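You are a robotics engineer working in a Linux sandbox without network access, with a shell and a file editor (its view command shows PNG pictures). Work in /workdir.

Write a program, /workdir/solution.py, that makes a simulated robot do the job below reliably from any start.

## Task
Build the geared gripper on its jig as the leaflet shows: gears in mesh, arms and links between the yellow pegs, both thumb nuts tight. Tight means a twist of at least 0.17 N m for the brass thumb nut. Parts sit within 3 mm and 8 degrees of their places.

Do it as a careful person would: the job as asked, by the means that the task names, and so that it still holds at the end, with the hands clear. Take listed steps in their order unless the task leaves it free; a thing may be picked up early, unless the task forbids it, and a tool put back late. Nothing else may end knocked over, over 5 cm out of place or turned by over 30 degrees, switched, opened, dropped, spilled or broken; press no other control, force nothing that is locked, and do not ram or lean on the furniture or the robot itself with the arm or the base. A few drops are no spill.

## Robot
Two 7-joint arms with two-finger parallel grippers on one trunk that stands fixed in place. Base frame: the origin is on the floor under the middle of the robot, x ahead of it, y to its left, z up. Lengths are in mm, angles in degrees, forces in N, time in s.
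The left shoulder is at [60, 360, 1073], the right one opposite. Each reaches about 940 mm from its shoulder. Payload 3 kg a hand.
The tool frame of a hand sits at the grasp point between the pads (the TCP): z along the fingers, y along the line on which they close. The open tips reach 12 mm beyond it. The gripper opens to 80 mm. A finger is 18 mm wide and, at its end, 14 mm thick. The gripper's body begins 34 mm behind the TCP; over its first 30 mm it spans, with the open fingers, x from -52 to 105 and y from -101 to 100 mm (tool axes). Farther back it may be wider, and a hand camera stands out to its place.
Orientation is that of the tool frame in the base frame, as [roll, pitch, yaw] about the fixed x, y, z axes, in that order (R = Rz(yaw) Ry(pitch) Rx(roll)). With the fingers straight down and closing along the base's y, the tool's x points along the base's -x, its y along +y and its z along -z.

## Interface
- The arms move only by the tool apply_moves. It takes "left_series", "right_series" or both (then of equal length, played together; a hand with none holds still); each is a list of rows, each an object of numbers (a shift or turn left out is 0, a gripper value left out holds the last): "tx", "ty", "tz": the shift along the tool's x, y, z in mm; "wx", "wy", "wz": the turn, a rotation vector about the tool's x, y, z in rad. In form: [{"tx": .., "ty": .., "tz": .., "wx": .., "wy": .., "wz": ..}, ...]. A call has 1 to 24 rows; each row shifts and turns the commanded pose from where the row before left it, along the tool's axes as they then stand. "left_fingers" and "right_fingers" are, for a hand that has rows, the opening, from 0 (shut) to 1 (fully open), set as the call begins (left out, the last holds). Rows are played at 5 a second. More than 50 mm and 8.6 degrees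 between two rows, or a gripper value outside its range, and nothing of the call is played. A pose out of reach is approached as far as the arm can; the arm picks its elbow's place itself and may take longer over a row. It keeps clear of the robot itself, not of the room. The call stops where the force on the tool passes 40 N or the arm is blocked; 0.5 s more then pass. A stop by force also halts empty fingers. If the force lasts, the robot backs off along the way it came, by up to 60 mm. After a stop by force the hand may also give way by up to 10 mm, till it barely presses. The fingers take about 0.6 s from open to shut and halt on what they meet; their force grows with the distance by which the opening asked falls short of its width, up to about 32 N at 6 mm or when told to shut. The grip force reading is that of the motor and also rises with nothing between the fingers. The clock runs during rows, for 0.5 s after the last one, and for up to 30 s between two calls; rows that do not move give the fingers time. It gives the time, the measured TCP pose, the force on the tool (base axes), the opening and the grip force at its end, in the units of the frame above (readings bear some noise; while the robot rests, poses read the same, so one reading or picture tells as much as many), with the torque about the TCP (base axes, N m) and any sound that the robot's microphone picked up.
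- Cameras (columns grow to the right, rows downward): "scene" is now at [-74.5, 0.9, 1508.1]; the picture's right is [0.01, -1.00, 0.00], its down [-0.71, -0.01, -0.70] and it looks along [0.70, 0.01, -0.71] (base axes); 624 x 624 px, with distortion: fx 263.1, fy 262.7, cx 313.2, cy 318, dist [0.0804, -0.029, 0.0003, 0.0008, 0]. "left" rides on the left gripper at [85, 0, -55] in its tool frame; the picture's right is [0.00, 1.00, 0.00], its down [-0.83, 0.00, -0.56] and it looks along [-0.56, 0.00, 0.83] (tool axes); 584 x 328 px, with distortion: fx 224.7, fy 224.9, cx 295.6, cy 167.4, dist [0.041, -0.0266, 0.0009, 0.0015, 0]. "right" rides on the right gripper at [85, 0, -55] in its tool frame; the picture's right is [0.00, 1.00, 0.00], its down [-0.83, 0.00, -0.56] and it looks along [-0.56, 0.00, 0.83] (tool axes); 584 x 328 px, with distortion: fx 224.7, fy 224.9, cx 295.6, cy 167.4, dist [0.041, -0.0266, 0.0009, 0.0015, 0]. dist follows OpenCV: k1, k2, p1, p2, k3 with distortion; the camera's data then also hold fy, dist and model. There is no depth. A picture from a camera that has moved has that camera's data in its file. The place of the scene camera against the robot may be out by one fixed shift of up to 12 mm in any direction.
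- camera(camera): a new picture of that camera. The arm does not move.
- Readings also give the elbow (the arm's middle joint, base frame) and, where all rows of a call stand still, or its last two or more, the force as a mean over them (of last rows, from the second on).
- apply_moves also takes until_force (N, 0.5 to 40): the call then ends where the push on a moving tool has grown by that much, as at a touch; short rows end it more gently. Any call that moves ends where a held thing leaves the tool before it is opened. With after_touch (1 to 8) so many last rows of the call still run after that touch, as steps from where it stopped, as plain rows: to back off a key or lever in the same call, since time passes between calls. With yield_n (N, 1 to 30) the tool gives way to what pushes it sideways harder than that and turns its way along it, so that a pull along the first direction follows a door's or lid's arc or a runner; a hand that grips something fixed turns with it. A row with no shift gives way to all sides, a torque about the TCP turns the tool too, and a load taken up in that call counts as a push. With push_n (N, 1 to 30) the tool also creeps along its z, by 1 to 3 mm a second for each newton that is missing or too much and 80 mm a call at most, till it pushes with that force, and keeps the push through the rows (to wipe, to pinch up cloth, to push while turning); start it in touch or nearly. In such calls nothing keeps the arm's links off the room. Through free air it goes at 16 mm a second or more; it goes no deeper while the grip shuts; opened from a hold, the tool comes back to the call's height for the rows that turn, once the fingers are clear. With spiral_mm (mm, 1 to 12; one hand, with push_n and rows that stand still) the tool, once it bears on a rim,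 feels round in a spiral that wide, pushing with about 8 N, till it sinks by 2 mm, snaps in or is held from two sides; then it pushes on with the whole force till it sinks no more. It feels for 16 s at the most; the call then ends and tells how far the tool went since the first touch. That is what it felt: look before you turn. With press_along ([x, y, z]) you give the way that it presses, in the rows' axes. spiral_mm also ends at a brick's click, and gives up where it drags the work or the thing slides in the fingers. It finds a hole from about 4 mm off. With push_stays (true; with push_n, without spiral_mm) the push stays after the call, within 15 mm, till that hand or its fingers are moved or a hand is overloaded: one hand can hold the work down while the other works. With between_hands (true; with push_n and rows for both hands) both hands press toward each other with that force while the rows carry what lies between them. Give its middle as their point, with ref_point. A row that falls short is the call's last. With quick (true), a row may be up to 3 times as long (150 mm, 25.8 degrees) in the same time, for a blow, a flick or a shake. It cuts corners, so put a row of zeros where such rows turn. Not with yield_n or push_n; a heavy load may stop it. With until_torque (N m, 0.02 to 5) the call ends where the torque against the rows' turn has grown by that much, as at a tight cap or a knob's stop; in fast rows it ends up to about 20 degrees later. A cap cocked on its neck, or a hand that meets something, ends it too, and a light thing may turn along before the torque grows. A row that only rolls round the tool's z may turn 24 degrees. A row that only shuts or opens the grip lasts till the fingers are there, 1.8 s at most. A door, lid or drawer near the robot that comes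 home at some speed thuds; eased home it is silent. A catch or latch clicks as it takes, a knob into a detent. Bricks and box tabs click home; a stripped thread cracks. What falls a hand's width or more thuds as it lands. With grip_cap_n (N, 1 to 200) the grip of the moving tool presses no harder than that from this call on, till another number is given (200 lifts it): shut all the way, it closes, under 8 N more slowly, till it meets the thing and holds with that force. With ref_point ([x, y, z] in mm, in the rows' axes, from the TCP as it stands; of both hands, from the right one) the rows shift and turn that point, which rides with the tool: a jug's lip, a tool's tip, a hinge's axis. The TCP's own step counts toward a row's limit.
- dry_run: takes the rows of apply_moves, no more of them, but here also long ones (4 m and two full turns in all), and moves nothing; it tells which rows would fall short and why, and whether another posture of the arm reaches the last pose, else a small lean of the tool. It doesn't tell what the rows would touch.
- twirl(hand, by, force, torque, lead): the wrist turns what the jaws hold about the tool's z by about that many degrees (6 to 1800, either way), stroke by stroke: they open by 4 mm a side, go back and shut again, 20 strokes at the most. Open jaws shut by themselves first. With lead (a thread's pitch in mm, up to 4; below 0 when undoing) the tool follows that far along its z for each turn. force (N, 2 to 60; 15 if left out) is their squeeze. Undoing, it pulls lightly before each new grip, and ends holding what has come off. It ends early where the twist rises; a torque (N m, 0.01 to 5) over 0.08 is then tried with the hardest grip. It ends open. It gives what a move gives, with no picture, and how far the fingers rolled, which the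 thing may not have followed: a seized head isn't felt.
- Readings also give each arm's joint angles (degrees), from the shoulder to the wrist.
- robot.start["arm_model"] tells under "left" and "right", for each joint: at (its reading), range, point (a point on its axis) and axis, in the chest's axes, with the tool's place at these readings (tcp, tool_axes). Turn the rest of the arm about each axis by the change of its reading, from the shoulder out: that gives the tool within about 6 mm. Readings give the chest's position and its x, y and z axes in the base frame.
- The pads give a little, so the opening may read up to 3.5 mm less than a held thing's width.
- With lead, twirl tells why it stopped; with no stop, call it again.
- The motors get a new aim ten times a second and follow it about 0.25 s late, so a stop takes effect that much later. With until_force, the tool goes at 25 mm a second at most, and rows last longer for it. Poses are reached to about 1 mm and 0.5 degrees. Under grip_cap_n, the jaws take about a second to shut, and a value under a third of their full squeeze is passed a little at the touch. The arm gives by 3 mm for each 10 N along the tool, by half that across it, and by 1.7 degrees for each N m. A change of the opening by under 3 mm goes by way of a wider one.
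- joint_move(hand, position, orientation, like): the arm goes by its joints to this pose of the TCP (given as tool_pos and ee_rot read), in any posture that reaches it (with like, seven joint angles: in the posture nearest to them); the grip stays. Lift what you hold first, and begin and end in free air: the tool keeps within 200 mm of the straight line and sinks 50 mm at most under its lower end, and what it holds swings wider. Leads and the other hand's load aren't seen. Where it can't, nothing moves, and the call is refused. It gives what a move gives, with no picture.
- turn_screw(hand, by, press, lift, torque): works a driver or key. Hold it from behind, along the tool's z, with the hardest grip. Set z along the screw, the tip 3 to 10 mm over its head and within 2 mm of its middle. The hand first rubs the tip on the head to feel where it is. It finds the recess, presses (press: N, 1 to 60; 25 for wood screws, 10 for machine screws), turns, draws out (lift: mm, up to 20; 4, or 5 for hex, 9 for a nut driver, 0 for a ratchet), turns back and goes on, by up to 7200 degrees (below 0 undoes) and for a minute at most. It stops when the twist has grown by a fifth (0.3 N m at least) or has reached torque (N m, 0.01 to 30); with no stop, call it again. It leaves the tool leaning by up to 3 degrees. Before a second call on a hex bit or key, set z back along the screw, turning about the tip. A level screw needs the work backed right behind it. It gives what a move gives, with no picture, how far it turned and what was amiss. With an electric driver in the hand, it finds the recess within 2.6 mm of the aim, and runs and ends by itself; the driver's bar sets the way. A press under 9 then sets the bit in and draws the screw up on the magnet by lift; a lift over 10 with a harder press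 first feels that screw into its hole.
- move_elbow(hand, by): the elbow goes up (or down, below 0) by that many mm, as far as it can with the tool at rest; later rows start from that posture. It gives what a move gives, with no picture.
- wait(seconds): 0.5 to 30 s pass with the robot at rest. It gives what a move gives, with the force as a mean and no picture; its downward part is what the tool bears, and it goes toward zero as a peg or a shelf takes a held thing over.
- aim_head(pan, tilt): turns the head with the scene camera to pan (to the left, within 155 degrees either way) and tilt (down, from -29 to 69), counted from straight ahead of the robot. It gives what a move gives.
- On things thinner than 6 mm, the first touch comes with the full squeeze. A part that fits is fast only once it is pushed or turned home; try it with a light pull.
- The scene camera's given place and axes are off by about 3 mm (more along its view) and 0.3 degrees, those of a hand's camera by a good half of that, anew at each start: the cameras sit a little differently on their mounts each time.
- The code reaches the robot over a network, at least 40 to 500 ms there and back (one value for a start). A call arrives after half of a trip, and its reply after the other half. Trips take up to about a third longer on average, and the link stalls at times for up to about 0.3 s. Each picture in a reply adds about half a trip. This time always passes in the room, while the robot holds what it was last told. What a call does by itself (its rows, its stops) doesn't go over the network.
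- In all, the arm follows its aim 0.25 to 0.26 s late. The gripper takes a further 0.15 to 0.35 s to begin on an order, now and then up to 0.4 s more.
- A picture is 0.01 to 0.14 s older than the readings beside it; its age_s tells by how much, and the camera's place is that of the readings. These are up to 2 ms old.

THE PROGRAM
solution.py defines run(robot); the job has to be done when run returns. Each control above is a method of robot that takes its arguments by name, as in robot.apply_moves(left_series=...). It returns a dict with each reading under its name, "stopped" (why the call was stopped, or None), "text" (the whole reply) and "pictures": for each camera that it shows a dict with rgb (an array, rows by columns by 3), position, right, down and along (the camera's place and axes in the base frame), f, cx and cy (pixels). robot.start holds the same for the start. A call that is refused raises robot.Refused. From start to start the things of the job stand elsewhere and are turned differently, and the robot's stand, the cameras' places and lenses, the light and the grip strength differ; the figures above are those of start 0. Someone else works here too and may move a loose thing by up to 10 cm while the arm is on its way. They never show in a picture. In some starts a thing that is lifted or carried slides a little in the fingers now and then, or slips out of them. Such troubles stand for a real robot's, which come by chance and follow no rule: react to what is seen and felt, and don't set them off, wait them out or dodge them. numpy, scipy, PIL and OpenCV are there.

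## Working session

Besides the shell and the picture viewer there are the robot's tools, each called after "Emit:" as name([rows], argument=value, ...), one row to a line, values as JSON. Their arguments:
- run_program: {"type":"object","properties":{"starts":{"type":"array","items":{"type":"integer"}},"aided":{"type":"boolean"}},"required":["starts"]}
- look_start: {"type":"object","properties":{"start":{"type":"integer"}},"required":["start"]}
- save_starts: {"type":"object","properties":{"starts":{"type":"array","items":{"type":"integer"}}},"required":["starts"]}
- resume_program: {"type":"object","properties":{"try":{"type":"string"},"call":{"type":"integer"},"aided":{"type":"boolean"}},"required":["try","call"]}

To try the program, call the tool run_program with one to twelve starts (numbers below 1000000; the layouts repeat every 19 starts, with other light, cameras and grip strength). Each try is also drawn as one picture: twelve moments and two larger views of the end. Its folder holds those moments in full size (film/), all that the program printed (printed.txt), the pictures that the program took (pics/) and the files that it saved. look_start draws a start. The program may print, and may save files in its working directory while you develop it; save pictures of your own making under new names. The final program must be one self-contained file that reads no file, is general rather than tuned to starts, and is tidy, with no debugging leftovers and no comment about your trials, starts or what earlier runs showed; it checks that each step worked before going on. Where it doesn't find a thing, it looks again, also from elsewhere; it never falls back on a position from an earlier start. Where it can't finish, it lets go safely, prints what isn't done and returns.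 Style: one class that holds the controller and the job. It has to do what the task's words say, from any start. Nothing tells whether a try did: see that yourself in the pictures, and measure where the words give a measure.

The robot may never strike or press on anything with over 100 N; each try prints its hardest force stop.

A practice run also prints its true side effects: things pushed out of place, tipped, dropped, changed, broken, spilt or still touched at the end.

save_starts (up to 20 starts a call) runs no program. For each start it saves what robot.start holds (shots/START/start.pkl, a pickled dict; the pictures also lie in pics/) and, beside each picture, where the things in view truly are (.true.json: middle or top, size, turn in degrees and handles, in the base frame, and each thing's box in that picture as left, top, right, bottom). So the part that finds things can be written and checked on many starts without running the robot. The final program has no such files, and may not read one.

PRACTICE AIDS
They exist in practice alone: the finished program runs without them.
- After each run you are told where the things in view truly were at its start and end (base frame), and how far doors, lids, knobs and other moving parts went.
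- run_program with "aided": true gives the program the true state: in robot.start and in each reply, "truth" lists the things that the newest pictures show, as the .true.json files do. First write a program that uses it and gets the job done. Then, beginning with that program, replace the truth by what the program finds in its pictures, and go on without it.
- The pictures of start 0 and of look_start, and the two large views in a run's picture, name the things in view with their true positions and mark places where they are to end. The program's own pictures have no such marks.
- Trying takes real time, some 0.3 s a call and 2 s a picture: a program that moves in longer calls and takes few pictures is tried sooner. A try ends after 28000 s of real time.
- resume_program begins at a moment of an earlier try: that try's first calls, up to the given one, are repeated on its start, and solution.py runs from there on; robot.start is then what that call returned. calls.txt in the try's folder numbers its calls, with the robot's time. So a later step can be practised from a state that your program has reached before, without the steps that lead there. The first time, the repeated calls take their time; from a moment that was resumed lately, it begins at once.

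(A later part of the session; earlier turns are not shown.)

```bash
cd /workdir; cat src/c_space.py; sed -n 1,330p src/d_job.py
```

```text
# ---------------------------------------------------------------- room for the hands

SIDES = {"left": 1, "right": -1}
# The widest opening; how far the fingertips, and the part of the pads that grips, are beyond the TCP.
OPEN, TIP, PAD = 80.0, 12.0, 8.0
TOOL = np.diag([-1.0, 1, -1, 1])
CAMERA = frame(-85, 0, 55, yaw=90, roll=145.79)
# Boxes round the gripper's body, its camera and the wrist: x, y and z ranges in the hand's frame.
BODY = [(-20, 20, -101, 101, 34, 50), (-31, 31, -101, 101, 50, 105), (20, 52, -18, 18, 42, 80),
        (-110, -20, -22, 22, 48, 80), (-45, 45, -45, 45, 105, 170)]
# From roomy to tight: the gap between an open finger and the part, the margin round the hand, the cost.
ROOM = (6.0, 4.0, 0), (4.0, 2.5, 1), (3.0, 1.2, 3), (2.0, 0.5, 7)
# Where a hand looks over its side of the table: ahead of the jig, aside of it, above the table, turned outward.
LOOKOUTS = (-90, 110, 170, 0), (20, 130, 170, 0), (20, 270, 170, 0), (-90, 270, 170, 0), (-40, 470, 280, -30)
CELL, UNSEEN, WALL, LEAFLET_LEAN = 4, 200.0, 1000.0, 0.3


def shoulder(hand):
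    return np.array([60.0, 360.0 * SIDES[hand], 1073.0])


def bearing(hand, pose):
    x, y, _ = pose[:3, 3] - shoulder(hand)
    return np.degrees(np.arctan2(y, x))


def swing(hand, pose):
    """How far the last joint is from the middle of its range."""
    return wrap(heading(pose) - bearing(hand, pose) + 45 * SIDES[hand])


def in_reach(hand, pose):
    to_shoulder = shoulder(hand) - moved(pose, (0, 0, 207))
    along = to_shoulder @ pose[:3, 2]
    return np.hypot(along, norm(to_shoulder - along * pose[:3, 2]) - 88) < 712 and abs(swing(hand, pose)) < 152


def drawn_in(hand, pose):
    """The pose, drawn toward the shoulder until it is well within reach."""
    offset = pose[:2, 3] - shoulder(hand)[:2]
    return frame(*offset * min(0, 780 / norm(offset) - 1)) @ pose


def way(hand, start, end, pace, turn=8.0):
    """Poses from start to end, at most pace and turn apart, turning the way that the wrist can."""
    ends = np.array([[*pose[:3, 3], swing(hand, pose) + bearing(hand, pose) - 45 * SIDES[hand],
                      *Rotation.from_matrix(pose[:3, :3]).as_euler("xyz", degrees=True)[1::-1]]
                     for pose in (start, end)])
    change = ends[1] - ends[0]
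    steps = int(np.ceil(max(norm(change[:3]) / pace, norm(change[3:]) / turn, 1)))
    return [frame(*values) for values in np.linspace(*ends, steps + 1)]


def row(start, end):
    step = TOOL @ inv(start) @ end @ TOOL
    values = *step[:3, 3], *Rotation.from_matrix(step[:3, :3]).as_rotvec()
    return dict(zip(("tx", "ty", "tz", "wx", "wy", "wz"), map(float, values)))


def skin(limits, margin, below, spacing):
    """Points on the bottom and the sides of a box that is grown by the margins."""
    x0, x1, y0, y1, z0, z1 = limits
    ranges = (x0 - margin, x1 + margin), (y0 - margin, y1 + margin), (z0 - below, z1)
    grid = np.stack(np.meshgrid(*[np.linspace(a, b, int((b - a) / spacing) + 2) for a, b in ranges], indexing="ij"), -1)
    return np.vstack([face.reshape(-1, 3) for face in (grid[0], grid[-1], grid[:, 0], grid[:, -1], grid[:, :, 0])])


@lru_cache(maxsize=256)
def hand_points(width, opening, margin):
    """The skin of a hand whose fingers sweep from the opening to the width."""
    points = [skin(limits, margin + 2, 3, 9) for limits in BODY]
    for outer, low, high in FINGER:
        side = skin((-9, 9, width / 2 + margin, opening / 2 + outer, low, high), margin, 0.7, 3 if low < 0 else 6)
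        points += [side, side * (1, -1, 1)]
    return np.vstack(points).astype(np.float32)


def clearance(relief, points):
    """How far the lowest of the points is above the relief."""
    columns, rows = np.rint(points[:, :2] - relief.origin).astype(int).T
    heights = relief.heights[rows.clip(0, relief.heights.shape[0] - 1), columns.clip(0, relief.heights.shape[1] - 1)]
    return np.min(points[:, 2] - heights)


def stance(relief, hand, pose, grasp, most_lift=0.0, rooms=ROOM):
    """The cheapest way to open the hand at a pose, or up to most_lift above it; None if there is no room."""
    best = None
    for gap, margin, cost in rooms if in_reach(hand, pose) else ():
        if best is None or cost < best.cost:
            opening = min(grasp.span + 2 * gap, OPEN)
            lift = max(0.0, -clearance(relief, moved(pose, hand_points(grasp.width, opening, margin))))
            if lift <= most_lift and (best is None or cost + lift < best.cost):
                best = Record(cost=cost + lift, pose=raised(pose, lift), lift=lift, opening=opening)
    return best


def make_chart(jig):
    """A map of how high things may stand above the table; it starts out unseen."""
    x, y, z = jig.pose[:3, 3]
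    ground = np.stack(np.meshgrid(x + np.arange(-340, 340, CELL), y + np.arange(-640, 640, CELL)), -1)
    return Record(ground=ground, table=z - JIG_HEIGHT, jig=moved(jig.pose, (125, 0, 0)),
                  heights=np.full(ground.shape[:2], UNSEEN), covered=np.zeros(ground.shape[:2], bool))


def cells(chart, points):
    return (points[..., :2] - chart.ground[0, 0]) / CELL


def carve(chart, view, known):
    """Lowers the chart wherever the view looks through to the table, and notes what known things cover."""
    hidden = grown(outline_mask(view, view.occluders), 4)
    table = (~grown(~view.masks["lit table"], 1) & ~hidden).astype(np.uint8)
    _, labels, stats, _ = cv2.connectedComponentsWithStats(table)
    if not table.any() or stats[1:, 4].max() < 8000:
        return
    table = labels == stats[1:, 4].argmax() + 1
    covered = grown(outline_mask(view, known), 6) & ~hidden
    beside = grown(paint(known, lambda points: cells(chart, points), chart.heights.shape, lambda *_: 1), 4)
    chart.covered |= beside & (sample(covered, project(view, at_height(chart.ground, chart.table))) > 0.5)
    for height in (0, 5, *range(10, int(UNSEEN), 10)):
        pixels = project(view, at_height(chart.ground, chart.table + height))
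        clear = sample(table | (covered & (height >= 40)), pixels) > 0.9
        chart.heights[clear & (chart.heights > height)] = height


def make_relief(chart, things):
    """The chart at 1 mm, with the air before the table, the wall, the leaning leaflet and the known things."""
    heights, (x, y) = chart.heights.copy(), np.moveaxis(chart.ground, -1, 0)
    bare = heights == 0
    if bare.any():
        top = cv2.fillConvexPoly(np.zeros(bare.shape, np.uint8), cv2.convexHull(np.argwhere(bare)[:, ::-1].astype(np.int32)), 1)
        heights[(top > 0) & chart.covered] = 0
        fronts = np.where(bare, x, np.inf).min(1, keepdims=True)
        front = np.median(fronts[np.isfinite(fronts)])
        heights[x < np.where(fronts < front + 50, fronts, front - 60)] = 0
    blocked = np.cumsum((heights > 20) & (x > chart.jig[0] - 20), 1) > 0
    feet = np.where(bare & ~blocked, x, chart.jig[0]).max(1)
    aside = y[:, 0] - chart.jig[1]
    foot = np.percentile(feet[np.abs(aside) < 180], 70)
    heights[(heights >= UNSEEN) & (x > chart.jig[0])] = WALL
    heights = cv2.dilate(heights, np.ones((3, 3)))
    for side in (side * aside for side in (1, -1)):
        edge = side[(feet > foot + 30) & (side > 150)].min(initial=250)
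        behind = ((0 <= side) & (side < edge + CELL))[:, None] & (x >= foot - 2 * CELL)
        heights[behind] = np.maximum(x[behind] - foot + CELL, 0) / LEAFLET_LEAN
    heights = cv2.resize(heights + chart.table, None, fx=CELL, fy=CELL, interpolation=cv2.INTER_NEAREST)
    origin = chart.ground[0, 0] - (CELL - 1) / 2
    tops = paint(things, lambda points: points[..., :2] - origin, heights.shape, lambda _, __, height: height)
    return Record(origin=origin, heights=np.maximum(heights, tops))


def elbow_room(chart, relief, height):
    """A function that tells how far points are from anything higher than this, or zero if off the table."""
    low = relief.heights[::CELL, ::CELL] < chart.table + height
    room = ndimage.distance_transform_edt(low) * CELL * ~grown((chart.heights > 0) & ~chart.covered, 3)
    return lambda points: sample(room, cells(chart, points), 0, cv2.INTER_NEAREST)


def grasp_at(pose, width, cost=0.0, shift=0.0, roll=0.0, spare=0.0):
    """A hand's pose in the frame of the part that it holds.

    The open hand may stand shifted or rolled against that, and shove or tip the part as it shuts.
    It may also stand higher by what there is to spare.
    """
    return Record(pose=pose, width=width, cost=cost, spare=spare, span=width + 2 * abs(shift) + abs(roll) / 4,
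                  skew=frame(0, shift, -PAD, roll=roll) @ frame(z=PAD))


def hand_at(x, y, tips, yaw, pitch):
    return frame(x, y, tips + 6 * abs(np.sin(np.radians(pitch))), yaw, pitch) @ frame(z=TIP)


def grasps(x, y, yaws, width, cost=0.0, tips=2.5, pitches=(0, -10, 10, -20, 20)):
    """The grasps on one place of a part that are fit for mounting it; the first heading is the better one."""
    return [grasp_at(hand_at(x, y, tips, yaw, pitch), width, cost + 2 * number + abs(pitch) / 3)
            for number, yaw in enumerate(yaws) for pitch in pitches]


def jaw_grasps(side):
    slant = -JAW_SLANT * side
    return sum([grasps(*polar(along, slant), (slant, slant + 180), 15.2, cost)
                for along, cost in ((17.75, 0), (9, 2), (27, 2))], [])


GRASPS = {
    "gear arm": grasps(33, 0, [0], 13.2) + grasps(42, 0, [0], 13.2, 2),
    "link": grasps(41, 0, [0], 13.4) + grasps(44, 0, [0], 13.4, 1),
    "pinion": grasps(0, 0, [22.5], 11.1, tips=13),
    "left jaw": jaw_grasps(1),
    "right jaw": jaw_grasps(-1),
    "cover": sum([grasps(x, 0, (0, 180), 59.2, cost) for x, cost in ((-10, 0), (5, 1), (-22, 2))], []),
    "nut": grasps(0, 0, [0], 25.0, tips=7.5, pitches=[0]),
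}


def jaw_pinches(side):
    slant = -JAW_SLANT * side
    return [(*polar(along, slant), [slant], 15.2, 2.5, 4, 0) for along in (3, 18, 32)] \
        + [(72, -27.7 * side, [0], 13.0, 10, 16, 0), (72, -27.7 * side, [90], 21.8, 10, 16, 0)]


# Where a part can be pinched just to fetch it: place, headings, width, lowest and highest fingertips, cost.
BY_PIN = ARM, 0, range(0, 180, 15), 5.2, 10, 14, 6
PINCHES = {
    "gear arm": [(33, 0, [0], 13.2, 2.5, 4, 0), (42, 0, [0], 13.2, 2.5, 4, 0),
                 (0, 0, [-37.5, -7.5, 22.5], 45.0, 2.5, 4, 0), BY_PIN],
    "link": [(along, 0, [0], 13.4, 2.5, 4, 0) for along in (3, 22, 41)] + [BY_PIN],
    "pinion": [(0, 0, [7.5, 22.5, 37.5], 11.5, 11, 20, 0)],
    "left jaw": jaw_pinches(1),
    "right jaw": jaw_pinches(-1),
    "cover": [(x, 0, [0], 59.2, 2.5, 4, 0) for x in (-36, -18, 0, 18, 34)],
    "nut": [(0, 0, [0], 25.0, 2.5, 11, 0)],
}


@lru_cache(maxsize=None)
def pinches(kind):
    """All the grasps that serve to fetch a part from a tight spot, cheapest first."""
    found = []
    for x, y, yaws, width, low, high, cost in PINCHES[kind]:
        shifts = np.array([0, -0.5, 0.5, -1, 1]) * ((OPEN - width) / 2 - 4)
        for yaw, pitch, roll, shift in product(yaws, range(-45, 46, 15), range(-15, 16, 5), shifts):
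            slope = abs(np.sin(np.radians(roll)))
            lever = abs(polar(1, yaw) @ (middle(thing(kind, frame()))[:2] - (x, y)))
            price = cost + abs(pitch) / 4 + abs(roll) / 2 + abs(shift) * (0.25 + lever / 100)
            tips = low + (width / 2 + 6) * slope
            spare = high - tips - (width / 2 + abs(shift)) * slope
            for flip in (0, 180)[:1 if kind in SYMMETRY else 2] if spare >= 0 and roll * shift <= 0 else ():
                found.append(grasp_at(hand_at(x, y, tips, yaw + flip, pitch), width, price, shift, roll, spare))
    return sorted(found, key=lambda grasp: grasp.cost)


@lru_cache(maxsize=None)
def rescues(kind):
    """The grasps on a part that leans, lies on something or is on its side; the fingers may reach below it."""
    found = []
    for x, y, yaws, width, low, high, cost in PINCHES[kind]:
        for yaw, flip, pitch in product(yaws, (0, 180), range(-90, 91, 15)):
            price = cost + abs(pitch) / 6
            if abs(pitch) > 45:
                found.append(grasp_at(frame(x, y, high + 2, yaw + flip, pitch) @ frame(z=PAD), width, price, spare=5))
                continue
            for roll in range(-30, 31, 10):
                tips = low - 1 - width / 2 * abs(np.sin(np.radians(roll)))
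                found.append(grasp_at(hand_at(x, y, tips, yaw + flip, pitch), width, price + abs(roll) / 3,
                                      0, roll, high - low + 1))
                for side, across, spare in (90, THICKNESS, 5), (-90, THICKNESS, 5), (180, width, 2):
                    pose = frame(x, y, THICKNESS / 2, yaw + flip, 0, side) @ frame(pitch=pitch) @ frame(z=PAD)
                    if high < THICKNESS and width < 20:
                        found.append(grasp_at(pose, across, price + 10 + abs(roll) / 3, 0, roll, spare))
    return sorted(found, key=lambda grasp: grasp.cost)


# Where a fingertip can press on a part to draw it along: place, height, how far beside the place it
# may rest, and by how much it may come down short of that and feel its way there.
PRESSES = {"gear arm": (5, 0, 8, (0, 12), [0]), "link": (20, 0, 8, (0, 6), [0]), "pinion": (0, 0, 8, [15], [0]),
           "left jaw": (34, -11, 8, (0, 6), [0]), "right jaw": (34, 11, 8, (0, 6), [0]),
           "cover": (0, 0, 8, (0, 20), [0]), "nut": (0, 0, 15, [0], (0, 3, 6, 9))}


@lru_cache(maxsize=None)
def presses(kind):
    """Poses of the wide open hand that have one fingertip on the part, cheapest first."""
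    x, y, top, asides, shorts = PRESSES[kind]
    found = []
    for yaw, pitch, roll, aside, short, side in product(range(0, SYMMETRY.get(kind, 360), 7), range(-30, 31, 15),
                                                        (0, 5)[:1 + (top > 10)], asides, shorts, (1, -1)):
        tip = hand_at(x, y, top - 1, yaw, pitch) @ frame(-5 * np.sign(pitch), side * aside, -TIP)
        pose = tip @ frame(roll=-side * roll) @ frame(0, side * (OPEN + FINGER[0][0]) / 2, TIP)
        found.append(grasp_at(pose, OPEN, (abs(pitch) + roll + aside) / 4 + short))
        found[-1].skew = inv(pose) @ frame(*polar(side * short, yaw + 90)) @ pose
    return sorted(found, key=lambda grasp: grasp.cost)


def laying(held):
    """The grasp, on a level part in its place, that lays the held part on the table as level as the hand can."""
    options = []
    for pitch, roll in product(range(-45, 46, 5), range(-20, 21, 5)):
        tilt = frame(pitch=pitch, roll=roll)
        part = thing(held.kind, tilt @ held.offset)
        drop = max(0, bottom(part) + 0.3 - moved(tilt, hand_points(0, held.width + 12, 1.2))[:, 2].min())
        level = frame(*middle(part)[:2], bottom(part) - drop, heading(part.pose))
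        level = level @ frame(*-middle(thing(held.kind, frame()))[:2])
        options.append((lean(part.pose) + 3 * drop, grasp_at(inv(level) @ tilt, held.grasp.width)))
    return min(options, key=lambda option: option[0])[1]


def alike(kind, pose):
    """The poses in which a part is the same as in this one."""
    return [pose @ frame(yaw=turn) for turn in range(0, 360, SYMMETRY.get(kind, 360))]
< truncated lines 291-359 >
...f.hand}_{name}"], float)

    def pose(self):
        return frame(*self.read("tool_pos") + self.bias[self.hand], *self.read("ee_rot")[::-1]) @ TOOL

    def play(self, rows, opening=None, **options):
        """Plays rows; tells whether they ran to their end."""
        if opening is not None:
            options[self.hand + "_fingers"] = min(opening / OPEN, 1.0)
        for first in range(0, len(rows), 24):
            self.state = self.robot.apply_moves(**{self.hand + "_series": rows[first:first + 24]}, **options)
            if self.held and self.read("gripper_width") < self.held.width - 4:
                self.lost.append(thing(self.held.kind, self.pose() @ self.held.offset))
                self.held, self.aim = None, self.pose()
                raise RuntimeError(f"the {self.lost[-1].kind} slipped out of the fingers")
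            if self.state["stopped"]:
                return False
        return True

    def follow(self, poses, rest=0, **options):
        """Moves through poses. The joints stick, so after short moves the aim is known as a mean of readings."""
        ended = self.play([row(start, end) for start, end in zip(poses, poses[1:])] + [{}] * rest, **options)
        reached = self.pose()
        asked = poses[-1] if ended else min(poses, key=lambda pose: norm((pose - reached)[:3, 3]))
        steady = (ended or "until_force" in options) and near(poses[0], asked, 25, 5) and near(asked, reached, 3, 2)
        self.readings = min(self.readings + 1, 8) if steady else 1
        self.aim = between(asked, reached, 1 / self.readings)
        return ended

    def go(self, target, rest=0, **options):
        """Moves straight through free air."""
        for _ in range(3):
            if not self.follow(way(self.hand, self.aim, target, 25 if self.held else 45), rest, **options):
                reason = self.state["stopped"]
                self.play([{}])
                raise RuntimeError(f"the {self.hand} hand was stopped: {reason}")
            if near(self.pose(), target, 5, 3):
                return
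        raise RuntimeError(f"the {self.hand} hand falls short of {target[:3, 3].round()}")

    def travel(self, target, **options):
        """Goes up, across by the shortest way that is clear, and down."""
        start, relief = self.pose(), self.relief()
        lowest = max(start[2, 3], target[2, 3], self.chart.table + 65)
        detours = sorted(product((0, 20, 50, 100, 170), (0, 40, 80, 130)), key=sum)
        for margin, (lift, back) in [*product((5.0, 0.5), detours), (None, (max(0, self.chart.table + 240 - lowest), 80))]:
            ends = [raised(pose, lowest + lift - pose[2, 3]) for pose in (start, target)]
            route = [ends[0], frame(-back) @ ends[0], frame(-back) @ ends[1], ends[1]]
            if margin is None or self.is_clear(relief, route, margin):
                break
        for stop, following in zip(route, [*route[1:], target]):
            if not near(stop, self.pose(), 3, 2) and not near(stop, following, 3, 2):
                self.go(stop)
        self.go(target, rest=2, **options)

    def is_clear(self, relief, route, margin):
        points = hand_points(0, round(float(self.read("gripper_width"))), margin)
        load = rim(thing(self.held.kind, self.held.offset)) if self.held else np.zeros((1, 3))
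        return all(clearance(relief, moved(pose, points)) > margin and clearance(relief, moved(pose, load)) > margin
                   for start, end in zip(route, route[1:]) for pose in way(self.hand, start, end, 12))

    def lower(self, target, pace, force):
        """Moves gently, until it meets this force; tells whether it got there."""
        return self.follow(way(self.hand, self.aim, target, pace), until_force=force)

    def settle(self, target, pace):
        """Comes down on the target in stages, which steady the aim."""
        start = self.aim
        return all(self.lower(between(start, target, share), pace, 6) for share in (0.4, 0.7, 0.88, 1))

    def release(self, opening):
        self.held = None
        self.play([{}], opening=opening)

    def park(self):
        rest = frame(420, 470 * SIDES[self.hand], max(1000, self.chart.table + 260 if self.chart else 0))
        (self.travel if self.chart else self.go)(rest, opening=OPEN)
        self.state = self.robot.move_elbow(hand=self.hand, by=150)

    def use(self, hand):
        if hand != self.hand:
            self.park()
            self.hand = hand
            self.aim, self.readings = self.pose(), 1

    # ------------------------------------------------------------ seeing

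    def assembly(self, without=None):
        return [self.jig] + [thing(SEATS[name].kind, self.jig.pose @ pose)
                             for name, pose in self.mounted.items() if name != without]

    def stock(self, kind):
        return [part for part in self.loose if part.kind == kind]

    def relief(self, without=()):
        return make_relief(self.chart, self.assembly() + [part for part in self.loose if id(part) not in map(id, without)])

    def look(self):
        picture = self.robot.camera(camera=self.hand)["pictures"][self.hand]
        camera = camera_pose(picture)
        hand = camera @ inv(CAMERA)
        view = make_view(picture, camera @ self.correction[self.hand],
                         [Record(shape=fingers(self.read("gripper_width")), pose=hand)])
        view.hand = hand
        return view

    def load(self, view):
        return [thing(self.held.kind, view.hand @ self.held.offset)] if self.held else []

    def find_jig(self):
        start = self.pose()
        for y in (None, 0, -200, 200, 400):
            if y is not None:
                self.go(frame(560, y, start[2, 3]), rest=2)
            self.jig = spot_jig(self.look())
            if self.jig:
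                return
        raise RuntimeError("the jig is not to be seen")

    def locate_jig(self, view, freedom=FLAT, without=None):
        """Follows the jig, which is not fixed to the table; a part that is not yet seated is left out."""
        things, others = self.assembly(without), self.load(view)
        if without:
            others += [thing(SEATS[without].kind, raised(self.seat(without), lift)) for lift in (0, 3, 6)]
        pose, quality = fit([view], things, others, freedom)
        if quality < SURE["jig"]:
            guesses = search(view, things, self.jig.pose[2, 3], middle(self.jig), 120)
            pose, quality = max((fit([view], carried(things, guess), others, freedom, spans=(9, 5, 3, 2))
                                 for guess, _ in guesses), key=lambda result: result[1])
        if quality < SURE["jig"] * (0.7 if near(pose, self.jig.pose, 2.5, 1) else 1):
            raise RuntimeError("the jig is not where it was")
        self.jig = thing("jig", pose)

    def station(self, turn, height, back, place=None):
        """A pose from which the hand's camera looks at a place on the table, or at the jig."""
        centre = frame(*(self.jig.pose[:2, 3] if place is None else place[:2]), self.jig.pose[2, 3] + height)
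        return drawn_in(self.hand, centre @ frame(yaw=bearing(self.hand, centre) + turn) @ frame(-back))

    def feel_height(self):
        """Touches a bare spot of the jig's plate with the shut fingers."""
        for height in (130, 90):
            self.go(drawn_in(self.hand, raised(self.jig.pose, height)), rest=2)
            self.locate_jig(self.look(), (30, 30, 30, 30, 0, 0))
        spot = self.jig.pose @ frame(-20, 48 * SIDES[self.hand], TIP + 35)
        self.go(spot, opening=0)
        if self.lower(raised(spot, -60), 2, 3):
            raise RuntimeError("the fingers do not meet the jig")
        self.jig.pose[2, 3] = self.pose()[2, 3] - TIP
        self.go(raised(self.aim, 70))
        self.chart = make_chart(self.jig)

    def calibrate(self):
        """Finds how the hand's camera sits on its mount, from several views of the jig."""
        x, y, z = self.jig.pose[:3, 3]
        stations = [self.station(*where) for where in ((0, 150, 30), (-55, 92, 10), (0, 62, 0), (55, 92, 10))]
        views, poses = [], []
        for station in stations + [frame(x - 55, y + 110 * SIDES[self.hand], z + 150)]:
            self.go(drawn_in(self.hand, station), rest=2, opening=OPEN)
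            views.append(self.look())
            self.locate_jig(views[-1], (30, 30, 10, 30, 0, 0))
            poses.append(self.jig.pose.copy())
            self.jig.pose[2, 3] = z
        self.correction[self.hand], self.jig.pose, quality = adjust_camera(views, poses, self.jig.pose)
        if quality < 0.6:
            self.correction[self.hand] = np.eye(4)
            raise RuntimeError("the views of the jig do not agree")
        for view in views:
            carve(self.chart, view, [self.jig])

    def scan(self, anew=None):
        """Brings the list of loose parts and the chart up to date with what the hand sees."""
        view = self.look()
        if in_sight(view, self.jig)[0] > 0.8 and fit([view], self.assembly(), self.load(view), spans=[3])[1] < 0.3:
            with suppress(RuntimeError):
                self.locate_jig(view)
        view.occluders += self.load(view)
        fixed, known, doubtful = self.assembly(), [], []
        for part in self.loose:
            others = fixed + [other for other in self.loose if other is not part]
            shown, coloured = in_sight(view, part, others)
            part.fresh = False
            if shown < 0.75 and part is not anew or norm(middle(part) - view.pose[:3, 3]) > 380:
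                known.append(part)
                continue
            pose, quality = fit([view], [part], others)
            if quality > SURE[part.kind] and shown > 0.5:
                part.pose, part.fresh = pose, part is anew
                (doubtful if part is anew else known).append(part)
            elif coloured > 0.45 and part is not anew:
                doubtful.append(part)
        found = detect(view, PARTS, self.chart.table, fixed + known)
        for part in found:
            part.fresh = norm(middle(part) - view.pose[:3, 3]) < 230
        self.loose = known + found + [part for part in doubtful
                                      if all(norm(middle(part) - middle(new)) > 25 for new in found)]
        carve(self.chart, view, fixed + self.loose)

    def check(self, part):
        """Looks afresh for a part below the hand; one that does not show counts as lost."""
        count = len(self.stock(part.kind))
        self.scan(anew=part)
        self.lost += [part] * (len(self.stock(part.kind)) < count)

    def survey(self, wanted=None, turn=0):
        """Looks over the hand's side of the table, until a part of the wanted kind is known."""
        side, (x, y, _) = SIDES[self.hand], middle(self.jig)
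        for ahead, aside, height, yaw in LOOKOUTS:
            if self.stock(wanted):
                return
            self.travel(drawn_in(self.hand, frame(x + ahead, y + side * aside, self.chart.table + height,
                                                  side * yaw + turn)), opening=OPEN)
            self.scan()

    def hunt(self, kind, place):
        """Looks from three sides for a part near this place that may lie askew; gives it, or None."""
        relief, table, views = self.relief(), self.chart.table, []
        for turn, height, back in (0, 92, 10), (-60, 80, 45), (60, 80, 45):
            turn += 12 * (0, 1, -1)[self.setbacks % 3]
            stations = [frame(-more) @ self.station(turn, height + more, back, place) for more in range(0, 141, 20)]
            for pose in [pose for pose in stations if self.is_clear(relief, [pose, pose], 5)][:1]:
                self.travel(pose, opening=OPEN)
                views.append(self.look())
        if len(views) < 2:
            return None
        across = np.arange(-105, 106, 3)
        space = np.stack(np.meshgrid(place[0] + across, place[1] + across, table + np.arange(3, 66, 3)), -1)
        bare = make_relief(self.chart, []).heights[::CELL, ::CELL] < table + 45
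        inside = sample(~grown(~bare, 6), cells(self.chart, space))
        return find_stray(views, kind, self.assembly() + self.loose, space, inside,
                          at_height(self.chart.ground[bare], table))

    def seek(self, kind):
        """Sees to lost parts, then looks about until a part of this kind is known to lie on the table."""
        self.retrieve()
        for turn in (0, 35, -35):
            for hand in sorted(SIDES, key=lambda other: other != self.hand):
                if not self.stock(kind):
                    self.use(hand)
                    self.survey(kind, turn)
            if not self.stock(kind):
                self.lost.append(thing(kind, self.jig.pose))
                self.retrieve()
        if not self.stock(kind):
            raise RuntimeError(f"no {kind} is to be seen")

    def retrieve(self):
        """Finds each lost part, and lays it on the table unless it lies there."""
        for _ in range(8):
            if not self.lost:
                return
            part = self.hunt(self.lost[-1].kind, middle(self.lost[-1]))
            if part and lean(part.pose) > 60 and self.topple(part):
                self.lost[-1] = part
                continue
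            if part and (lean(part.pose) > 4 or middle(part)[2] > self.chart.table + THICKNESS / 2 + 2):
                upright = [grasp for grasp in rescues(part.kind) if lean(part.pose @ grasp.pose @ grasp.skew) < 50]
                takes = self.takes(part, upright)
                if not takes:
                    raise RuntimeError(f"no hand has room to take the {part.kind} from where it fell")
                self.lost[-1] = part
                take = min(takes, key=lambda take: take.cost + lean(take.stance.pose) / 10)
                self.use(take.hand)
                self.travel(raised(take.stance.pose, HOVER), opening=take.stance.opening)
                self.grip(take)
            elif part:
                self.loose.append(thing(part.kind, frame(*part.pose[:2, 3], self.chart.table, heading(part.pose))))
            self.lost.pop()
            if self.held:
                self.put_down()

    def topple(self, part):
        """Pushes over a long part that lies on its side on the table; tells whether there was room to."""
        points = np.vstack([moved(part.pose, np.vstack(solid.slices)) for solid in part.shape])
        top = points[points[:, 2] > points[:, 2].max() - 3].mean(0)
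        push = frame(*top + (0, 0, TIP - 4), heading(part.pose) + 180 * (part.pose[2, 1] > 0))
        if part.kind in SYMMETRY or bottom(part) > self.chart.table + 3:
            return False
        self.play([{}], opening=0)
        relief = self.relief()
        for yaw in 0, 180, 90, -90:
            start, end = (push @ frame(y=aside, yaw=yaw) for aside in (35, -12))
            if in_reach(self.hand, start) and in_reach(self.hand, end) and self.is_clear(relief, [start, end], 2):
```

```bash
cd /workdir; sed -n 286,312p src/c_space.py; sed -n 1,52p src/d_job.py
```

```text
def alike(kind, pose):
    """The poses in which a part is the same as in this one."""
    return [pose @ frame(yaw=turn) for turn in range(0, 360, SYMMETRY.get(kind, 360))]


def best_stance(relief, hand, kind, pose, grasp, most_lift=0.0):
    """The cheapest stance for a grasp on a part at this pose, with the wrist not far from its middle."""
    options = [stance(relief, hand, twin @ grasp.pose @ grasp.skew, grasp, most_lift + grasp.spare)
               for twin in alike(kind, pose)]
    return min(filter(None, options), default=None,
               key=lambda option: option.cost + abs(wrap(heading(option.pose) - bearing(hand, option.pose))) / 100)


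def holds(relief, kind, pose, grasps, most_lift=0.0):
    """The cheapest ways to have a hand on a part at this pose, cheapest first."""
    found = []
    for grasp, hand in product(grasps, SIDES):
        if len(found) >= 8 and grasp.cost > min(hold.cost for hold in found) + 12:
            continue
        option = best_stance(relief, hand, kind, pose, grasp, most_lift)
        if option:
            found.append(Record(hand=hand, grasp=grasp, stance=option, cost=option.cost + grasp.cost))
    return sorted(found, key=lambda hold: hold.cost)
# ---------------------------------------------------------------- the job


def seat(kind, place, z=0.0, yaw=0.0, entry=18.3, wiggle=0.6):
    """A part's place in the jig's frame; entry is how far above it the part first meets a pin."""
    return Record(kind=kind, pose=frame(*place, z, yaw), entry=entry, wiggle=wiggle)


# In the order of the leaflet.
SEATS = {
    "left gear arm": seat("gear arm", GEAR_PIN, yaw=ARM_ANGLE),
    "right gear arm": seat("gear arm", np.multiply(GEAR_PIN, (1, -1)), yaw=-ARM_ANGLE, wiggle=1.5),
    "pinion": seat("pinion", PINION_PIN, entry=14, wiggle=3),
    "left link": seat("link", LINK_PIN, yaw=ARM_ANGLE),
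    "right link": seat("link", np.multiply(LINK_PIN, (1, -1)), yaw=-ARM_ANGLE),
    "left jaw": seat("left jaw", polar(ARM, ARM_ANGLE) + GEAR_PIN, THICKNESS, entry=12),
    "right jaw": seat("right jaw", (polar(ARM, ARM_ANGLE) + GEAR_PIN) * (1, -1), THICKNESS, entry=12),
    "cover": seat("cover", (0, 0), COVER_SEAT, entry=17.7),
    "front nut": seat("nut", STUDS[0], COVER_SEAT + THICKNESS, entry=9.2),
    "rear nut": seat("nut", STUDS[1], COVER_SEAT + THICKNESS, entry=9.2),
}
HOVER, MOST_DROP, DRAG_COST = 55.0, 3.6, 9.0
TIGHT, PITCH, THREAD = 0.26, 1.0, 6.2
# Where a part is tried that does not slip over its pins: shift, its direction, and share of the wiggle.
PROBES = [(0, 0, 0)] * 2 + [(0.6, 150 * k, (1, 0, -1)[k % 3]) for k in range(6)] \
    + [(1.1, 30 + 150 * k, (0, 1, -1)[k % 3]) for k in range(7)]
# A held part may sink, or pivot about the pads.
SINK, SLIDE, PADS = (0, 0, 5, 0, 0, 0), (0, 0, 5, 0, 15, 0), frame(z=-PAD)


class Builder:
    """Works with one hand at a time while the other is parked. A setback raises RuntimeError."""

    def __init__(self, robot):
        self.robot, self.state = robot, robot.start
        self.hand = "right"
        self.correction = {hand: np.eye(4) for hand in SIDES}
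        self.bias = {hand: (camera_pose(robot.start["pictures"][hand]) @ inv(CAMERA))[:3, 3] - self.read("tool_pos", hand)
                     for hand in SIDES}
        self.aim, self.readings, self.setbacks = self.pose(), 1, 0
        self.jig = self.chart = self.held = None
        self.loose, self.lost, self.misses, self.done = [], [], [], []
        self.mounted, self.turns = {}, {}
        self.trim = {hand: np.zeros(3) for hand in SIDES}

    # ------------------------------------------------------------ moving

    def read(self, name, hand=None):
        return np.array(self.state[f"{hand or self.hand}_{name}"], float)

    def pose(self):
        return frame(*self.read("tool_pos") + self.bias[self.hand], *self.read("ee_rot")[::-1]) @ TOOL
```

```bash
cd /workdir; sed -n 296,743p src/d_job.py
```

```text
        for _ in range(8):
            if not self.lost:
                return
            part = self.hunt(self.lost[-1].kind, middle(self.lost[-1]))
            if part and lean(part.pose) > 60 and self.topple(part):
                self.lost[-1] = part
                continue
            if part and (lean(part.pose) > 4 or middle(part)[2] > self.chart.table + THICKNESS / 2 + 2):
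                upright = [grasp for grasp in rescues(part.kind) if lean(part.pose @ grasp.pose @ grasp.skew) < 50]
                takes = self.takes(part, upright)
                if not takes:
                    raise RuntimeError(f"no hand has room to take the {part.kind} from where it fell")
                self.lost[-1] = part
                take = min(takes, key=lambda take: take.cost + lean(take.stance.pose) / 10)
                self.use(take.hand)
                self.travel(raised(take.stance.pose, HOVER), opening=take.stance.opening)
                self.grip(take)
            elif part:
                self.loose.append(thing(part.kind, frame(*part.pose[:2, 3], self.chart.table, heading(part.pose))))
            self.lost.pop()
            if self.held:
                self.put_down()

    def topple(self, part):
        """Pushes over a long part that lies on its side on the table; tells whether there was room to."""
        points = np.vstack([moved(part.pose, np.vstack(solid.slices)) for solid in part.shape])
        top = points[points[:, 2] > points[:, 2].max() - 3].mean(0)
        push = frame(*top + (0, 0, TIP - 4), heading(part.pose) + 180 * (part.pose[2, 1] > 0))
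        if part.kind in SYMMETRY or bottom(part) > self.chart.table + 3:
            return False
        self.play([{}], opening=0)
        relief = self.relief()
        for yaw in 0, 180, 90, -90:
            start, end = (push @ frame(y=aside, yaw=yaw) for aside in (35, -12))
            if in_reach(self.hand, start) and in_reach(self.hand, end) and self.is_clear(relief, [start, end], 2):
                self.travel(raised(start, HOVER))
                if self.lower(start, 5, 5):
                    self.lower(end, 3, 5)
                self.go(raised(self.aim, HOVER))
                return True
        return False

    # ------------------------------------------------------------ planning

    def seat(self, name):
        """Where a part is to go, as its mounted neighbours lie."""
        pose, mounted = SEATS[name].pose, self.mounted
        if name == "right gear arm":
            pose = pose @ frame(yaw=np.clip(ARM_ANGLE - heading(mounted["left gear arm"]), -0.7, 0.7))
        elif name == "pinion":
            pose = pose @ frame(yaw=-1.5 * (heading(mounted["right gear arm"]) + ARM_ANGLE))
        elif name.endswith("link"):
            pose = frame(*pose[:3, 3], heading(mounted[name.replace("link", "gear arm")]))
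        elif name.endswith("jaw"):
            side = name.split()[0]
            first, second = (complex(*moved(mounted[f"{side} {part}"], (ARM, 0, 0))[:2]) for part in ("gear arm", "link"))
            span = complex(JAW_SPAN[0], JAW_SPAN[1] * SIDES[side])
            centre = (first + second) / 2
            pose = (frame(centre.real, centre.imag, THICKNESS, np.angle((second - first) / span, deg=True))
                    @ frame(-span.real / 2, -span.imag / 2))
        return self.jig.pose @ pose

    def takes(self, part, grasps, without=()):
        """The ways to take a part from where it lies, cheapest first."""
        found = holds(self.relief([part, *without]), part.kind, part.pose, grasps)
        for take in found:
            take.part, take.onward, take.drag = part, None, None
            if take.stance.lift:
                take.grasp = grasp_at(take.grasp.pose @ frame(*take.stance.lift * take.stance.pose[2, :3]), take.grasp.width)
            away = norm((take.stance.pose - self.pose())[:2, 3]) / 100 \
                + abs(wrap(heading(take.stance.pose) - heading(self.pose()))) / 30
            take.cost += 1.5 if take.hand != self.hand else min(away, 1.0)
            take.cost += 6 * sum(near(take.stance.pose, miss, 6, 8) for miss in self.misses)
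        return sorted(found, key=lambda take: take.cost)

    def fetches(self, part, without=()):
        """The ways to get a part away from where it lies: by a pinch, else by drawing it along."""
        found = self.takes(part, pinches(part.kind), without)
        if all(take.cost > DRAG_COST for take in found):
            for take in self.takes(part, presses(part.kind), without)[:4]:
                take.cost, take.drag = take.cost + DRAG_COST, self.way_out(take, without)
                found += [take] * (take.drag is not None)
        return sorted(found, key=lambda take: take.cost)

    def way_out(self, take, without):
        """The shift that best draws a part into the open under a fingertip, or None."""
        part, relief = take.part, self.relief([take.part, *without])
        room, hand = elbow_room(self.chart, relief, 45), moved(take.stance.pose, hand_points(OPEN, OPEN, 0.5))
        best, most = None, room(middle(part)[None])[0] + 15
        for direction in range(0, 360, 15):
            for distance in range(5, 111, 5):
                step = frame(*polar(distance, direction))
                if clearance(relief, moved(step, np.vstack([hand, rim(part) + (0, 0, 1)]))) < 0:
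                    break
                gain = min(room(moved(step, [middle(part)]))[0], 110) - distance / 20
                if gain > most and room(moved(step, rim(part))).all():
                    best, most = step, gain
        return best

    def plan(self, name):
        """The part to take next and how; one that can't go straight to its seat is first laid elsewhere."""
        kind = SEATS[name].kind
        self.seek(kind)
        parts = self.stock(kind)
        mounts = holds(self.relief(), kind, self.seat(name), GRASPS[kind], MOST_DROP)
        if not mounts:
            raise RuntimeError(f"no hand has room to mount the {name}")
        direct = [(take.cost + mount.stance.cost, take) for part in parts
                  for take, mount in product(self.takes(part, GRASPS[kind]), mounts)
                  if take.hand == mount.hand and take.grasp is mount.grasp and take.stance.cost < ROOM[-1][2]]
        if direct:
            return min(direct, key=lambda option: option[0])[1]
        takes = sorted((take for part in parts for take in self.fetches(part)), key=lambda take: take.cost)
        for take in takes[:8]:
            take.onward = mounts[:8]
            if take.drag is not None or self.free_spot(take.part, take.hand, take.grasp, take.onward):
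                return take
        for part, other in product(parts, self.loose):
            if not takes and 0 < norm(middle(other) - middle(part)) < 150 and self.fetches(part, [other]):
                takes = self.fetches(other)
        if not takes:
            self.loose = [part for part in self.loose if part.kind != kind]
            raise RuntimeError(f"no hand has room to take the {kind}")
        takes[0].onward = []
        return takes[0]

    def free_spot(self, part, hand, grasp, onward):
        """A stance that lays a part on the bare table, such that one of the onward holds can take it."""
        relief, best = self.relief([part]), None
        room, home = elbow_room(self.chart, relief, 1), thing(part.kind, frame())
        spots = self.chart.ground[::6, ::6].reshape(-1, 2)
        handy = moved(self.jig.pose, (-20, 0, 0))[:2]
        for spot in sorted(spots[room(spots) > 20], key=lambda spot: norm(spot - handy))[:120]:
            for yaw in sorted(range(0, SYMMETRY.get(part.kind, 360), 30), key=lambda yaw: abs(wrap(yaw))):
                pose = frame(*spot, self.chart.table, yaw) @ frame(*-middle(home)[:2])
                if room(moved(pose, rim(home))).min() < 12:
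                    continue
                down = best_stance(relief, hand, part.kind, pose, grasp, 0.5)
                ups = [(best_stance(relief, hold.hand, part.kind, pose, hold.grasp), hold) for hold in onward if down]
                costs = [up.cost + hold.cost - onward[0].cost for up, hold in ups if up] if onward else [0]
                if down and costs and (best is None or down.cost + min(costs) < best.cost):
                    best = Record(cost=down.cost + min(costs), pose=down.pose, opening=down.opening)
                    if best.cost < 1:
                        return best
        return best

    # ------------------------------------------------------------ handling parts

    def pick(self, name):
        """Takes the next part for this seat, or draws it into the open, after a last look from right above it."""
        for _ in range(9):
            take = self.plan(name)
            hover = raised(take.stance.pose, HOVER)
            if take.part.fresh and take.hand == self.hand and near(self.pose(), hover, 25, 25):
                take.part.fresh = False
                self.go(hover, opening=take.stance.opening, rest=2)
                (self.grip if take.drag is None else self.drag)(take)
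                return take
            self.use(take.hand)
            self.travel(hover, opening=OPEN)
            self.check(take.part)
        raise RuntimeError(f"the {take.part.kind} does not stay in sight")

    def drag(self, take):
        target = take.stance.pose
        if not self.settle(raised(target, 4), 4):
            raise RuntimeError(f"the fingers met something beside the {take.part.kind}")
        if not self.lower(self.aim @ inv(take.grasp.skew), 0.4, 2.5):
            self.go(between(self.aim, raised(target, 4), 0.2))
        if self.lower(raised(self.aim, -7), 0.5, 3):
            raise RuntimeError(f"the finger does not come to rest on the {take.part.kind}")
        self.follow(way(self.hand, self.aim, take.drag @ self.aim, 5), push_n=4)
        self.go(raised(self.aim, HOVER), rest=2)
        take.part.pose = take.drag @ take.part.pose
        self.check(take.part)

    def grip(self, take):
        part = take.part
        self.misses.append(take.stance.pose)
        if not self.settle(take.stance.pose, 4):
            raise RuntimeError(f"the fingers met something beside the {part.kind}")
        self.play([{}], opening=0)
        width = self.read("gripper_width")
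        if not -(take.grasp.width / 2 if self.lost else 3.5) < width - take.grasp.width < 1.5:
            self.release(take.stance.opening)
            raise RuntimeError(f"the fingers shut to {width} mm on the {part.kind}")
        self.misses.pop()
        self.loose = [other for other in self.loose if other is not part]
        self.held = Record(kind=part.kind, width=width, grasp=take.grasp)
        self.measure_hold(take.stance.pose)

    def measure_hold(self, target):
        """Notes how the part lies in the fingers while it still rests where it was."""
        view, held, others = self.look(), self.held, self.assembly() + self.loose
        shove = inv(target) @ view.hand
        pose = target @ frame(y=shove[1, 3], yaw=heading(shove)) @ inv(held.grasp.pose)
        freedom = 3, 1, 0, 0 if held.kind in SYMMETRY else 1, 0, 0
        fitted, quality = fit([view], [thing(held.kind, pose)], others, freedom)
        pose = fitted if quality > SURE[held.kind] and near(fitted, pose, 3, 3) else pose
        held.offset = held.first = inv(view.hand) @ pose
        held.play = SINK if held.kind == "pinion" else SLIDE
        held.reference = inv(view.hand) @ fit([view], [thing(held.kind, pose)], others, held.play, view.hand @ PADS)[0]

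    def check_hold(self, view):
        """Follows the part if it has slid in the fingers."""
        held, others = self.held, self.assembly() + self.loose
        expected = view.hand @ held.offset @ inv(held.first) @ held.reference
        pose, quality = fit([view], [thing(held.kind, expected)], others, held.play, view.hand @ PADS, (6, 3, 2))
        slid = inv(view.hand) @ pose @ inv(held.reference) @ held.first
        if quality > 0.7 * SURE[held.kind] and not near(slid, held.offset, 1.3, 2.5):
            held.offset = slid

    def put_down(self, onward=()):
        """Lays the held part on a free spot of the table."""
        held = self.held
        for _ in range(3):
            grasp = grasp_at(inv(held.offset), held.grasp.width)
            spot = (self.free_spot(held, self.hand, grasp, onward) or self.free_spot(held, self.hand, grasp, ())
                    or self.free_spot(held, self.hand, laying(held), ()))
            if not spot:
                raise RuntimeError(f"there is no free spot for the {held.kind}")
            if near(self.pose(), raised(spot.pose, HOVER), 10, 10):
                break
            self.travel(raised(spot.pose, HOVER))
            self.scan()
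        self.travel(raised(spot.pose, HOVER))
        if self.lower(raised(spot.pose, 8), 5, 5):
            self.lower(raised(spot.pose, 0.3), 1, 3)
        lying = self.pose() @ held.offset
        self.release(spot.opening)
        if lean(lying) > 12 or held.width < held.grasp.width - 3.5:
            self.lost.append(thing(held.kind, lying))
        else:
            self.loose.append(thing(held.kind, frame(*lying[:2, 3], self.chart.table, heading(lying))))
        self.go(raised(self.aim, HOVER))

    def approach(self, name):
        """The stance that holds the part on its seat, or as little above it as the fingers allow."""
        grasp = grasp_at(inv(self.held.offset), self.held.grasp.width)
        if self.held.kind == "nut":
            start = self.strokes(name)[0]
            place = frame(*self.seat(name)[:3, 3], heading(start.pose) - heading(grasp.pose))
            return Record(pose=raised(place, THREAD) @ grasp.pose, opening=start.opening, lift=THREAD)
        found = best_stance(self.relief(), self.hand, self.held.kind, self.seat(name), grasp, MOST_DROP + 1.5)
        if not found:
            raise RuntimeError(f"there is no room to mount the {name} as it is held")
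        return found

    def bring_over(self, name):
        """Holds the part just over its pins, by a close look at the jig and at the part."""
        for looks in range(5):
            target = self.approach(name)
            entry = raised(target.pose, SEATS[name].entry + 2 - target.lift)
            hover = raised(entry, 14)
            if looks and near(self.pose(), hover, 8, 6):
                break
            self.travel(hover)
            view = self.look()
            self.locate_jig(view)
            self.check_hold(view)
        else:
            raise RuntimeError(f"the place of the {name} does not hold still")
        self.go(hover)
        if not self.settle(entry, 2):
            raise RuntimeError(f"the {name} met something over its place")
        return target

    def insert(self, name):
        """Slips the held part over its pins, shifting it a little whenever it comes to rest on something."""
        target, offset = self.bring_over(name), self.held.offset
        centre, deepest, probes = target.pose @ offset, self.aim[2, 3] - 2, list(PROBES)
        while probes:
            shift, direction, share = probes.pop(0)
            aim = centre @ frame(*polar(shift, direction), yaw=share * SEATS[name].wiggle) @ inv(offset)
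            if self.state["stopped"]:
                self.lower(raised(aim, self.aim[2, 3] - aim[2, 3] + 2), 2, 8)
            if self.lower(aim, 0.5, 3.5) or self.pose()[2, 3] < aim[2, 3] + max(1.8, 3.2 - target.lift):
                return target
            if self.pose()[2, 3] < deepest - 1.2:
                deepest, probes = self.pose()[2, 3], PROBES[1:]
                centre[:2, 3] = (self.pose() @ offset)[:2, 3]
        raise RuntimeError(f"the {name} does not go down")

    def mount(self, name):
        target = self.insert(name)
        if SEATS[name].kind == "nut":
            self.held, self.mounted[name], self.turns[name] = None, SEATS[name].pose, 0.0
            self.lower(raised(self.aim, -1.5), 1, 10)
        else:
            lying = inv(self.jig.pose) @ self.pose() @ self.held.offset
            self.release(target.opening)
            self.mounted[name] = frame(*lying[:2, 3], SEATS[name].pose[2, 3], heading(lying))

    def verify(self, name):
        """Sees that the part is on its seat, if need be from elsewhere, and notes how the mounted parts lie."""
        self.go(raised(self.aim, 35))
        self.play([{}, {}], opening=OPEN)
        for turn in (None, 0, 50, -50):
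            if turn is not None:
                self.travel(self.station(turn, 90, 10))
            view = self.look()
            self.locate_jig(view)
            seated = {other: self.find_seated(view, other) for other in self.mounted}
            self.mounted.update({other: pose for other, pose in seated.items()
                                 if pose is not None and SEATS[other].kind not in ("cover", "nut")})
            if seated[name] is not None:
                return
        self.give_up(name)

    def give_up(self, name):
        self.lost.append(thing(SEATS[name].kind, self.jig.pose @ self.mounted.pop(name)))
        raise RuntimeError(f"the {name} is not on its seat")

    def find_seated(self, view, name):
        """A mounted part's pose in the jig's frame, if the view shows it on its seat."""
        item, others = thing(SEATS[name].kind, self.jig.pose @ self.mounted[name]), self.assembly(name)
        pose, quality = fit([view], [item], others)
        off = inv(self.seat(name)) @ pose
        askew = abs(wrap(heading(off), SYMMETRY.get(item.kind, 360))) > (7.5 if item.kind in SYMMETRY else 3)
        if quality > SURE[item.kind] and in_sight(view, item, others)[0] > 0.5 and norm(off[:2, 3]) < 2.2 and not askew:
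            return inv(self.jig.pose) @ pose
        return None

    # ------------------------------------------------------------ nuts

    def strokes(self, name):
        """The stances of the longest clockwise turn that the hand has room for on a nut, 10 degrees apart."""
        relief, grasp = make_relief(self.chart, self.assembly(name) + self.loose), GRASPS["nut"][0]
        place = self.seat(name)
        first = bearing(self.hand, place) - 45 * SIDES[self.hand] + 140
        options = [stance(relief, self.hand, frame(*place[:3, 3], first - turn) @ grasp.pose, grasp, MOST_DROP,
                          ROOM[2:3]) for turn in range(0, 281, 10)]
        longest = max((list(run) for free, run in groupby(options, bool) if free), key=len, default=[])
        if len(longest) < 7:
            raise RuntimeError(f"there is no room to turn the {name}")
        return longest

    def turn(self, name, hub, angle, **options):
        """Turns the nut clockwise about the upright axis through hub, following its thread."""
        start, steps = self.aim, np.linspace(0, angle, int(np.ceil(angle / 6)) + 1)
        ended = self.follow([frame(*hub, -PITCH * step / 360, -step) @ frame(*-hub) @ start for step in steps], **options)
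        self.turns[name] += (swing(self.hand, start) - swing(self.hand, self.pose())) / 360
        return ended

    def screw_down(self, name):
        """Spins the nut down stroke by stroke, then tightens it in small steps while reading the twist."""
        gripped, snug = self.read("gripper_width") < GRASPS["nut"][0].width + 1, False
        for _ in range(16):
            if not gripped:
                self.regrip(name)
            strokes, hub, twists = self.strokes(name), self.aim[:2, 3], []
            end = swing(self.hand, strokes[-1].pose)
            snug = snug or not self.turn(name, hub, swing(self.hand, self.aim) - end - 20, until_torque=0.1)
            while snug and swing(self.hand, self.aim) > end + 4 and max(twists, default=0) < TIGHT:
                self.turn(name, hub, 3.5)
                twists.append(self.read("wrist_torque")[2])
                snug = len(twists) < 8 or np.mean(twists[-3:]) > 0.05
            self.release(strokes[0].opening)
            gripped = False
            if max(twists, default=0) >= TIGHT and self.turns[name] > THREAD / PITCH - 1.2:
                print(f"{name}: tight with {max(twists):.2f} N m after {self.turns[name]:.1f} turns")
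                return
        raise RuntimeError(f"the {name} does not get tight")

    def regrip(self, name):
        """Swings the open hand back round the nut and grips it again, trimmed so as not to shove the jig."""
        start = self.strokes(name)[0]
        if norm((start.pose - self.aim)[:3, 3]) > 15:
            self.travel(raised(start.pose, 40), opening=start.opening)
        else:
            back = swing(self.hand, start.pose) - swing(self.hand, self.aim)
            self.follow([self.aim @ frame(yaw=turn) for turn in np.linspace(0, back, int(back / 23) + 2)], rest=1)
        before = self.seat(name)
        self.locate_jig(self.look(), without=name)
        creep, trim = (self.seat(name) - before)[:3, 3], self.trim[self.hand]
        trim[:] = np.clip(trim - 0.5 * creep * (norm(creep) < 3), -1.2, 1.2)
        strokes = self.strokes(name)
        target = raised(frame(*trim) @ strokes[0].pose, max(option.lift for option in strokes) - strokes[0].lift + 0.8)
        if not all([self.lower(target, 2, 8), self.lower(target, 2, 8)]):
            raise RuntimeError(f"the fingers met something beside the {name}")
        self.play([{}], opening=0)
        if self.read("gripper_width") < GRASPS["nut"][0].width - 4:
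            self.give_up(name)

    # ------------------------------------------------------------ the whole job

    def get_ready(self, hand):
        self.use(hand)
        if not self.chart:
            self.find_jig()
            self.feel_height()
        else:
            self.travel(self.station(0, 150, 30))
        self.calibrate()
        self.survey()

    def place(self, name):
        for _ in range(6):
            if name not in self.mounted:
                take = self.pick(name)
                if take.onward is None:
                    self.mount(name)
                elif self.held:
                    self.put_down(take.onward)
        if name not in self.mounted:
            raise RuntimeError(f"no grip on the {name} suits its seat")
        (self.screw_down if SEATS[name].kind == "nut" else self.verify)(name)
        self.done.append(name)

    def let_go(self):
        """Gets the hand empty and up in free air."""
        if not self.held:
            self.release(self.read("gripper_width") + 6)
        self.go(raised(self.aim, max(0, self.chart.table + 85 - self.aim[2, 3]) if self.chart else 60))
        if self.held:
            self.put_down()

    def recover(self):
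        self.let_go()
        if self.chart:
            self.go(raised(self.aim, 30), opening=OPEN, rest=2)
            (self.retrieve if self.lost else self.scan)()

    def persist(self, step, *arguments, tries=6):
        """Does a step, anew after each setback; tells whether it worked."""
        for attempt in range(tries):
            try:
                if attempt:
                    self.recover()
                step(*arguments)
                return True
            except (RuntimeError, self.robot.Refused) as setback:
                self.setbacks += 1
                print(setback)
        return False

    def build(self):
        self.use("left")
        if all(self.persist(self.get_ready, hand, tries=3) for hand in SIDES):
            all(self.persist(self.place, name) for name in SEATS)
        self.persist(self.let_go, tries=2)
        self.persist(self.park, tries=2)
        missing = [name for name in SEATS if name not in self.done]
        print("not done: " + ", ".join(missing) if missing else "the gripper is built")


def run(robot):
    Builder(robot).build()
```

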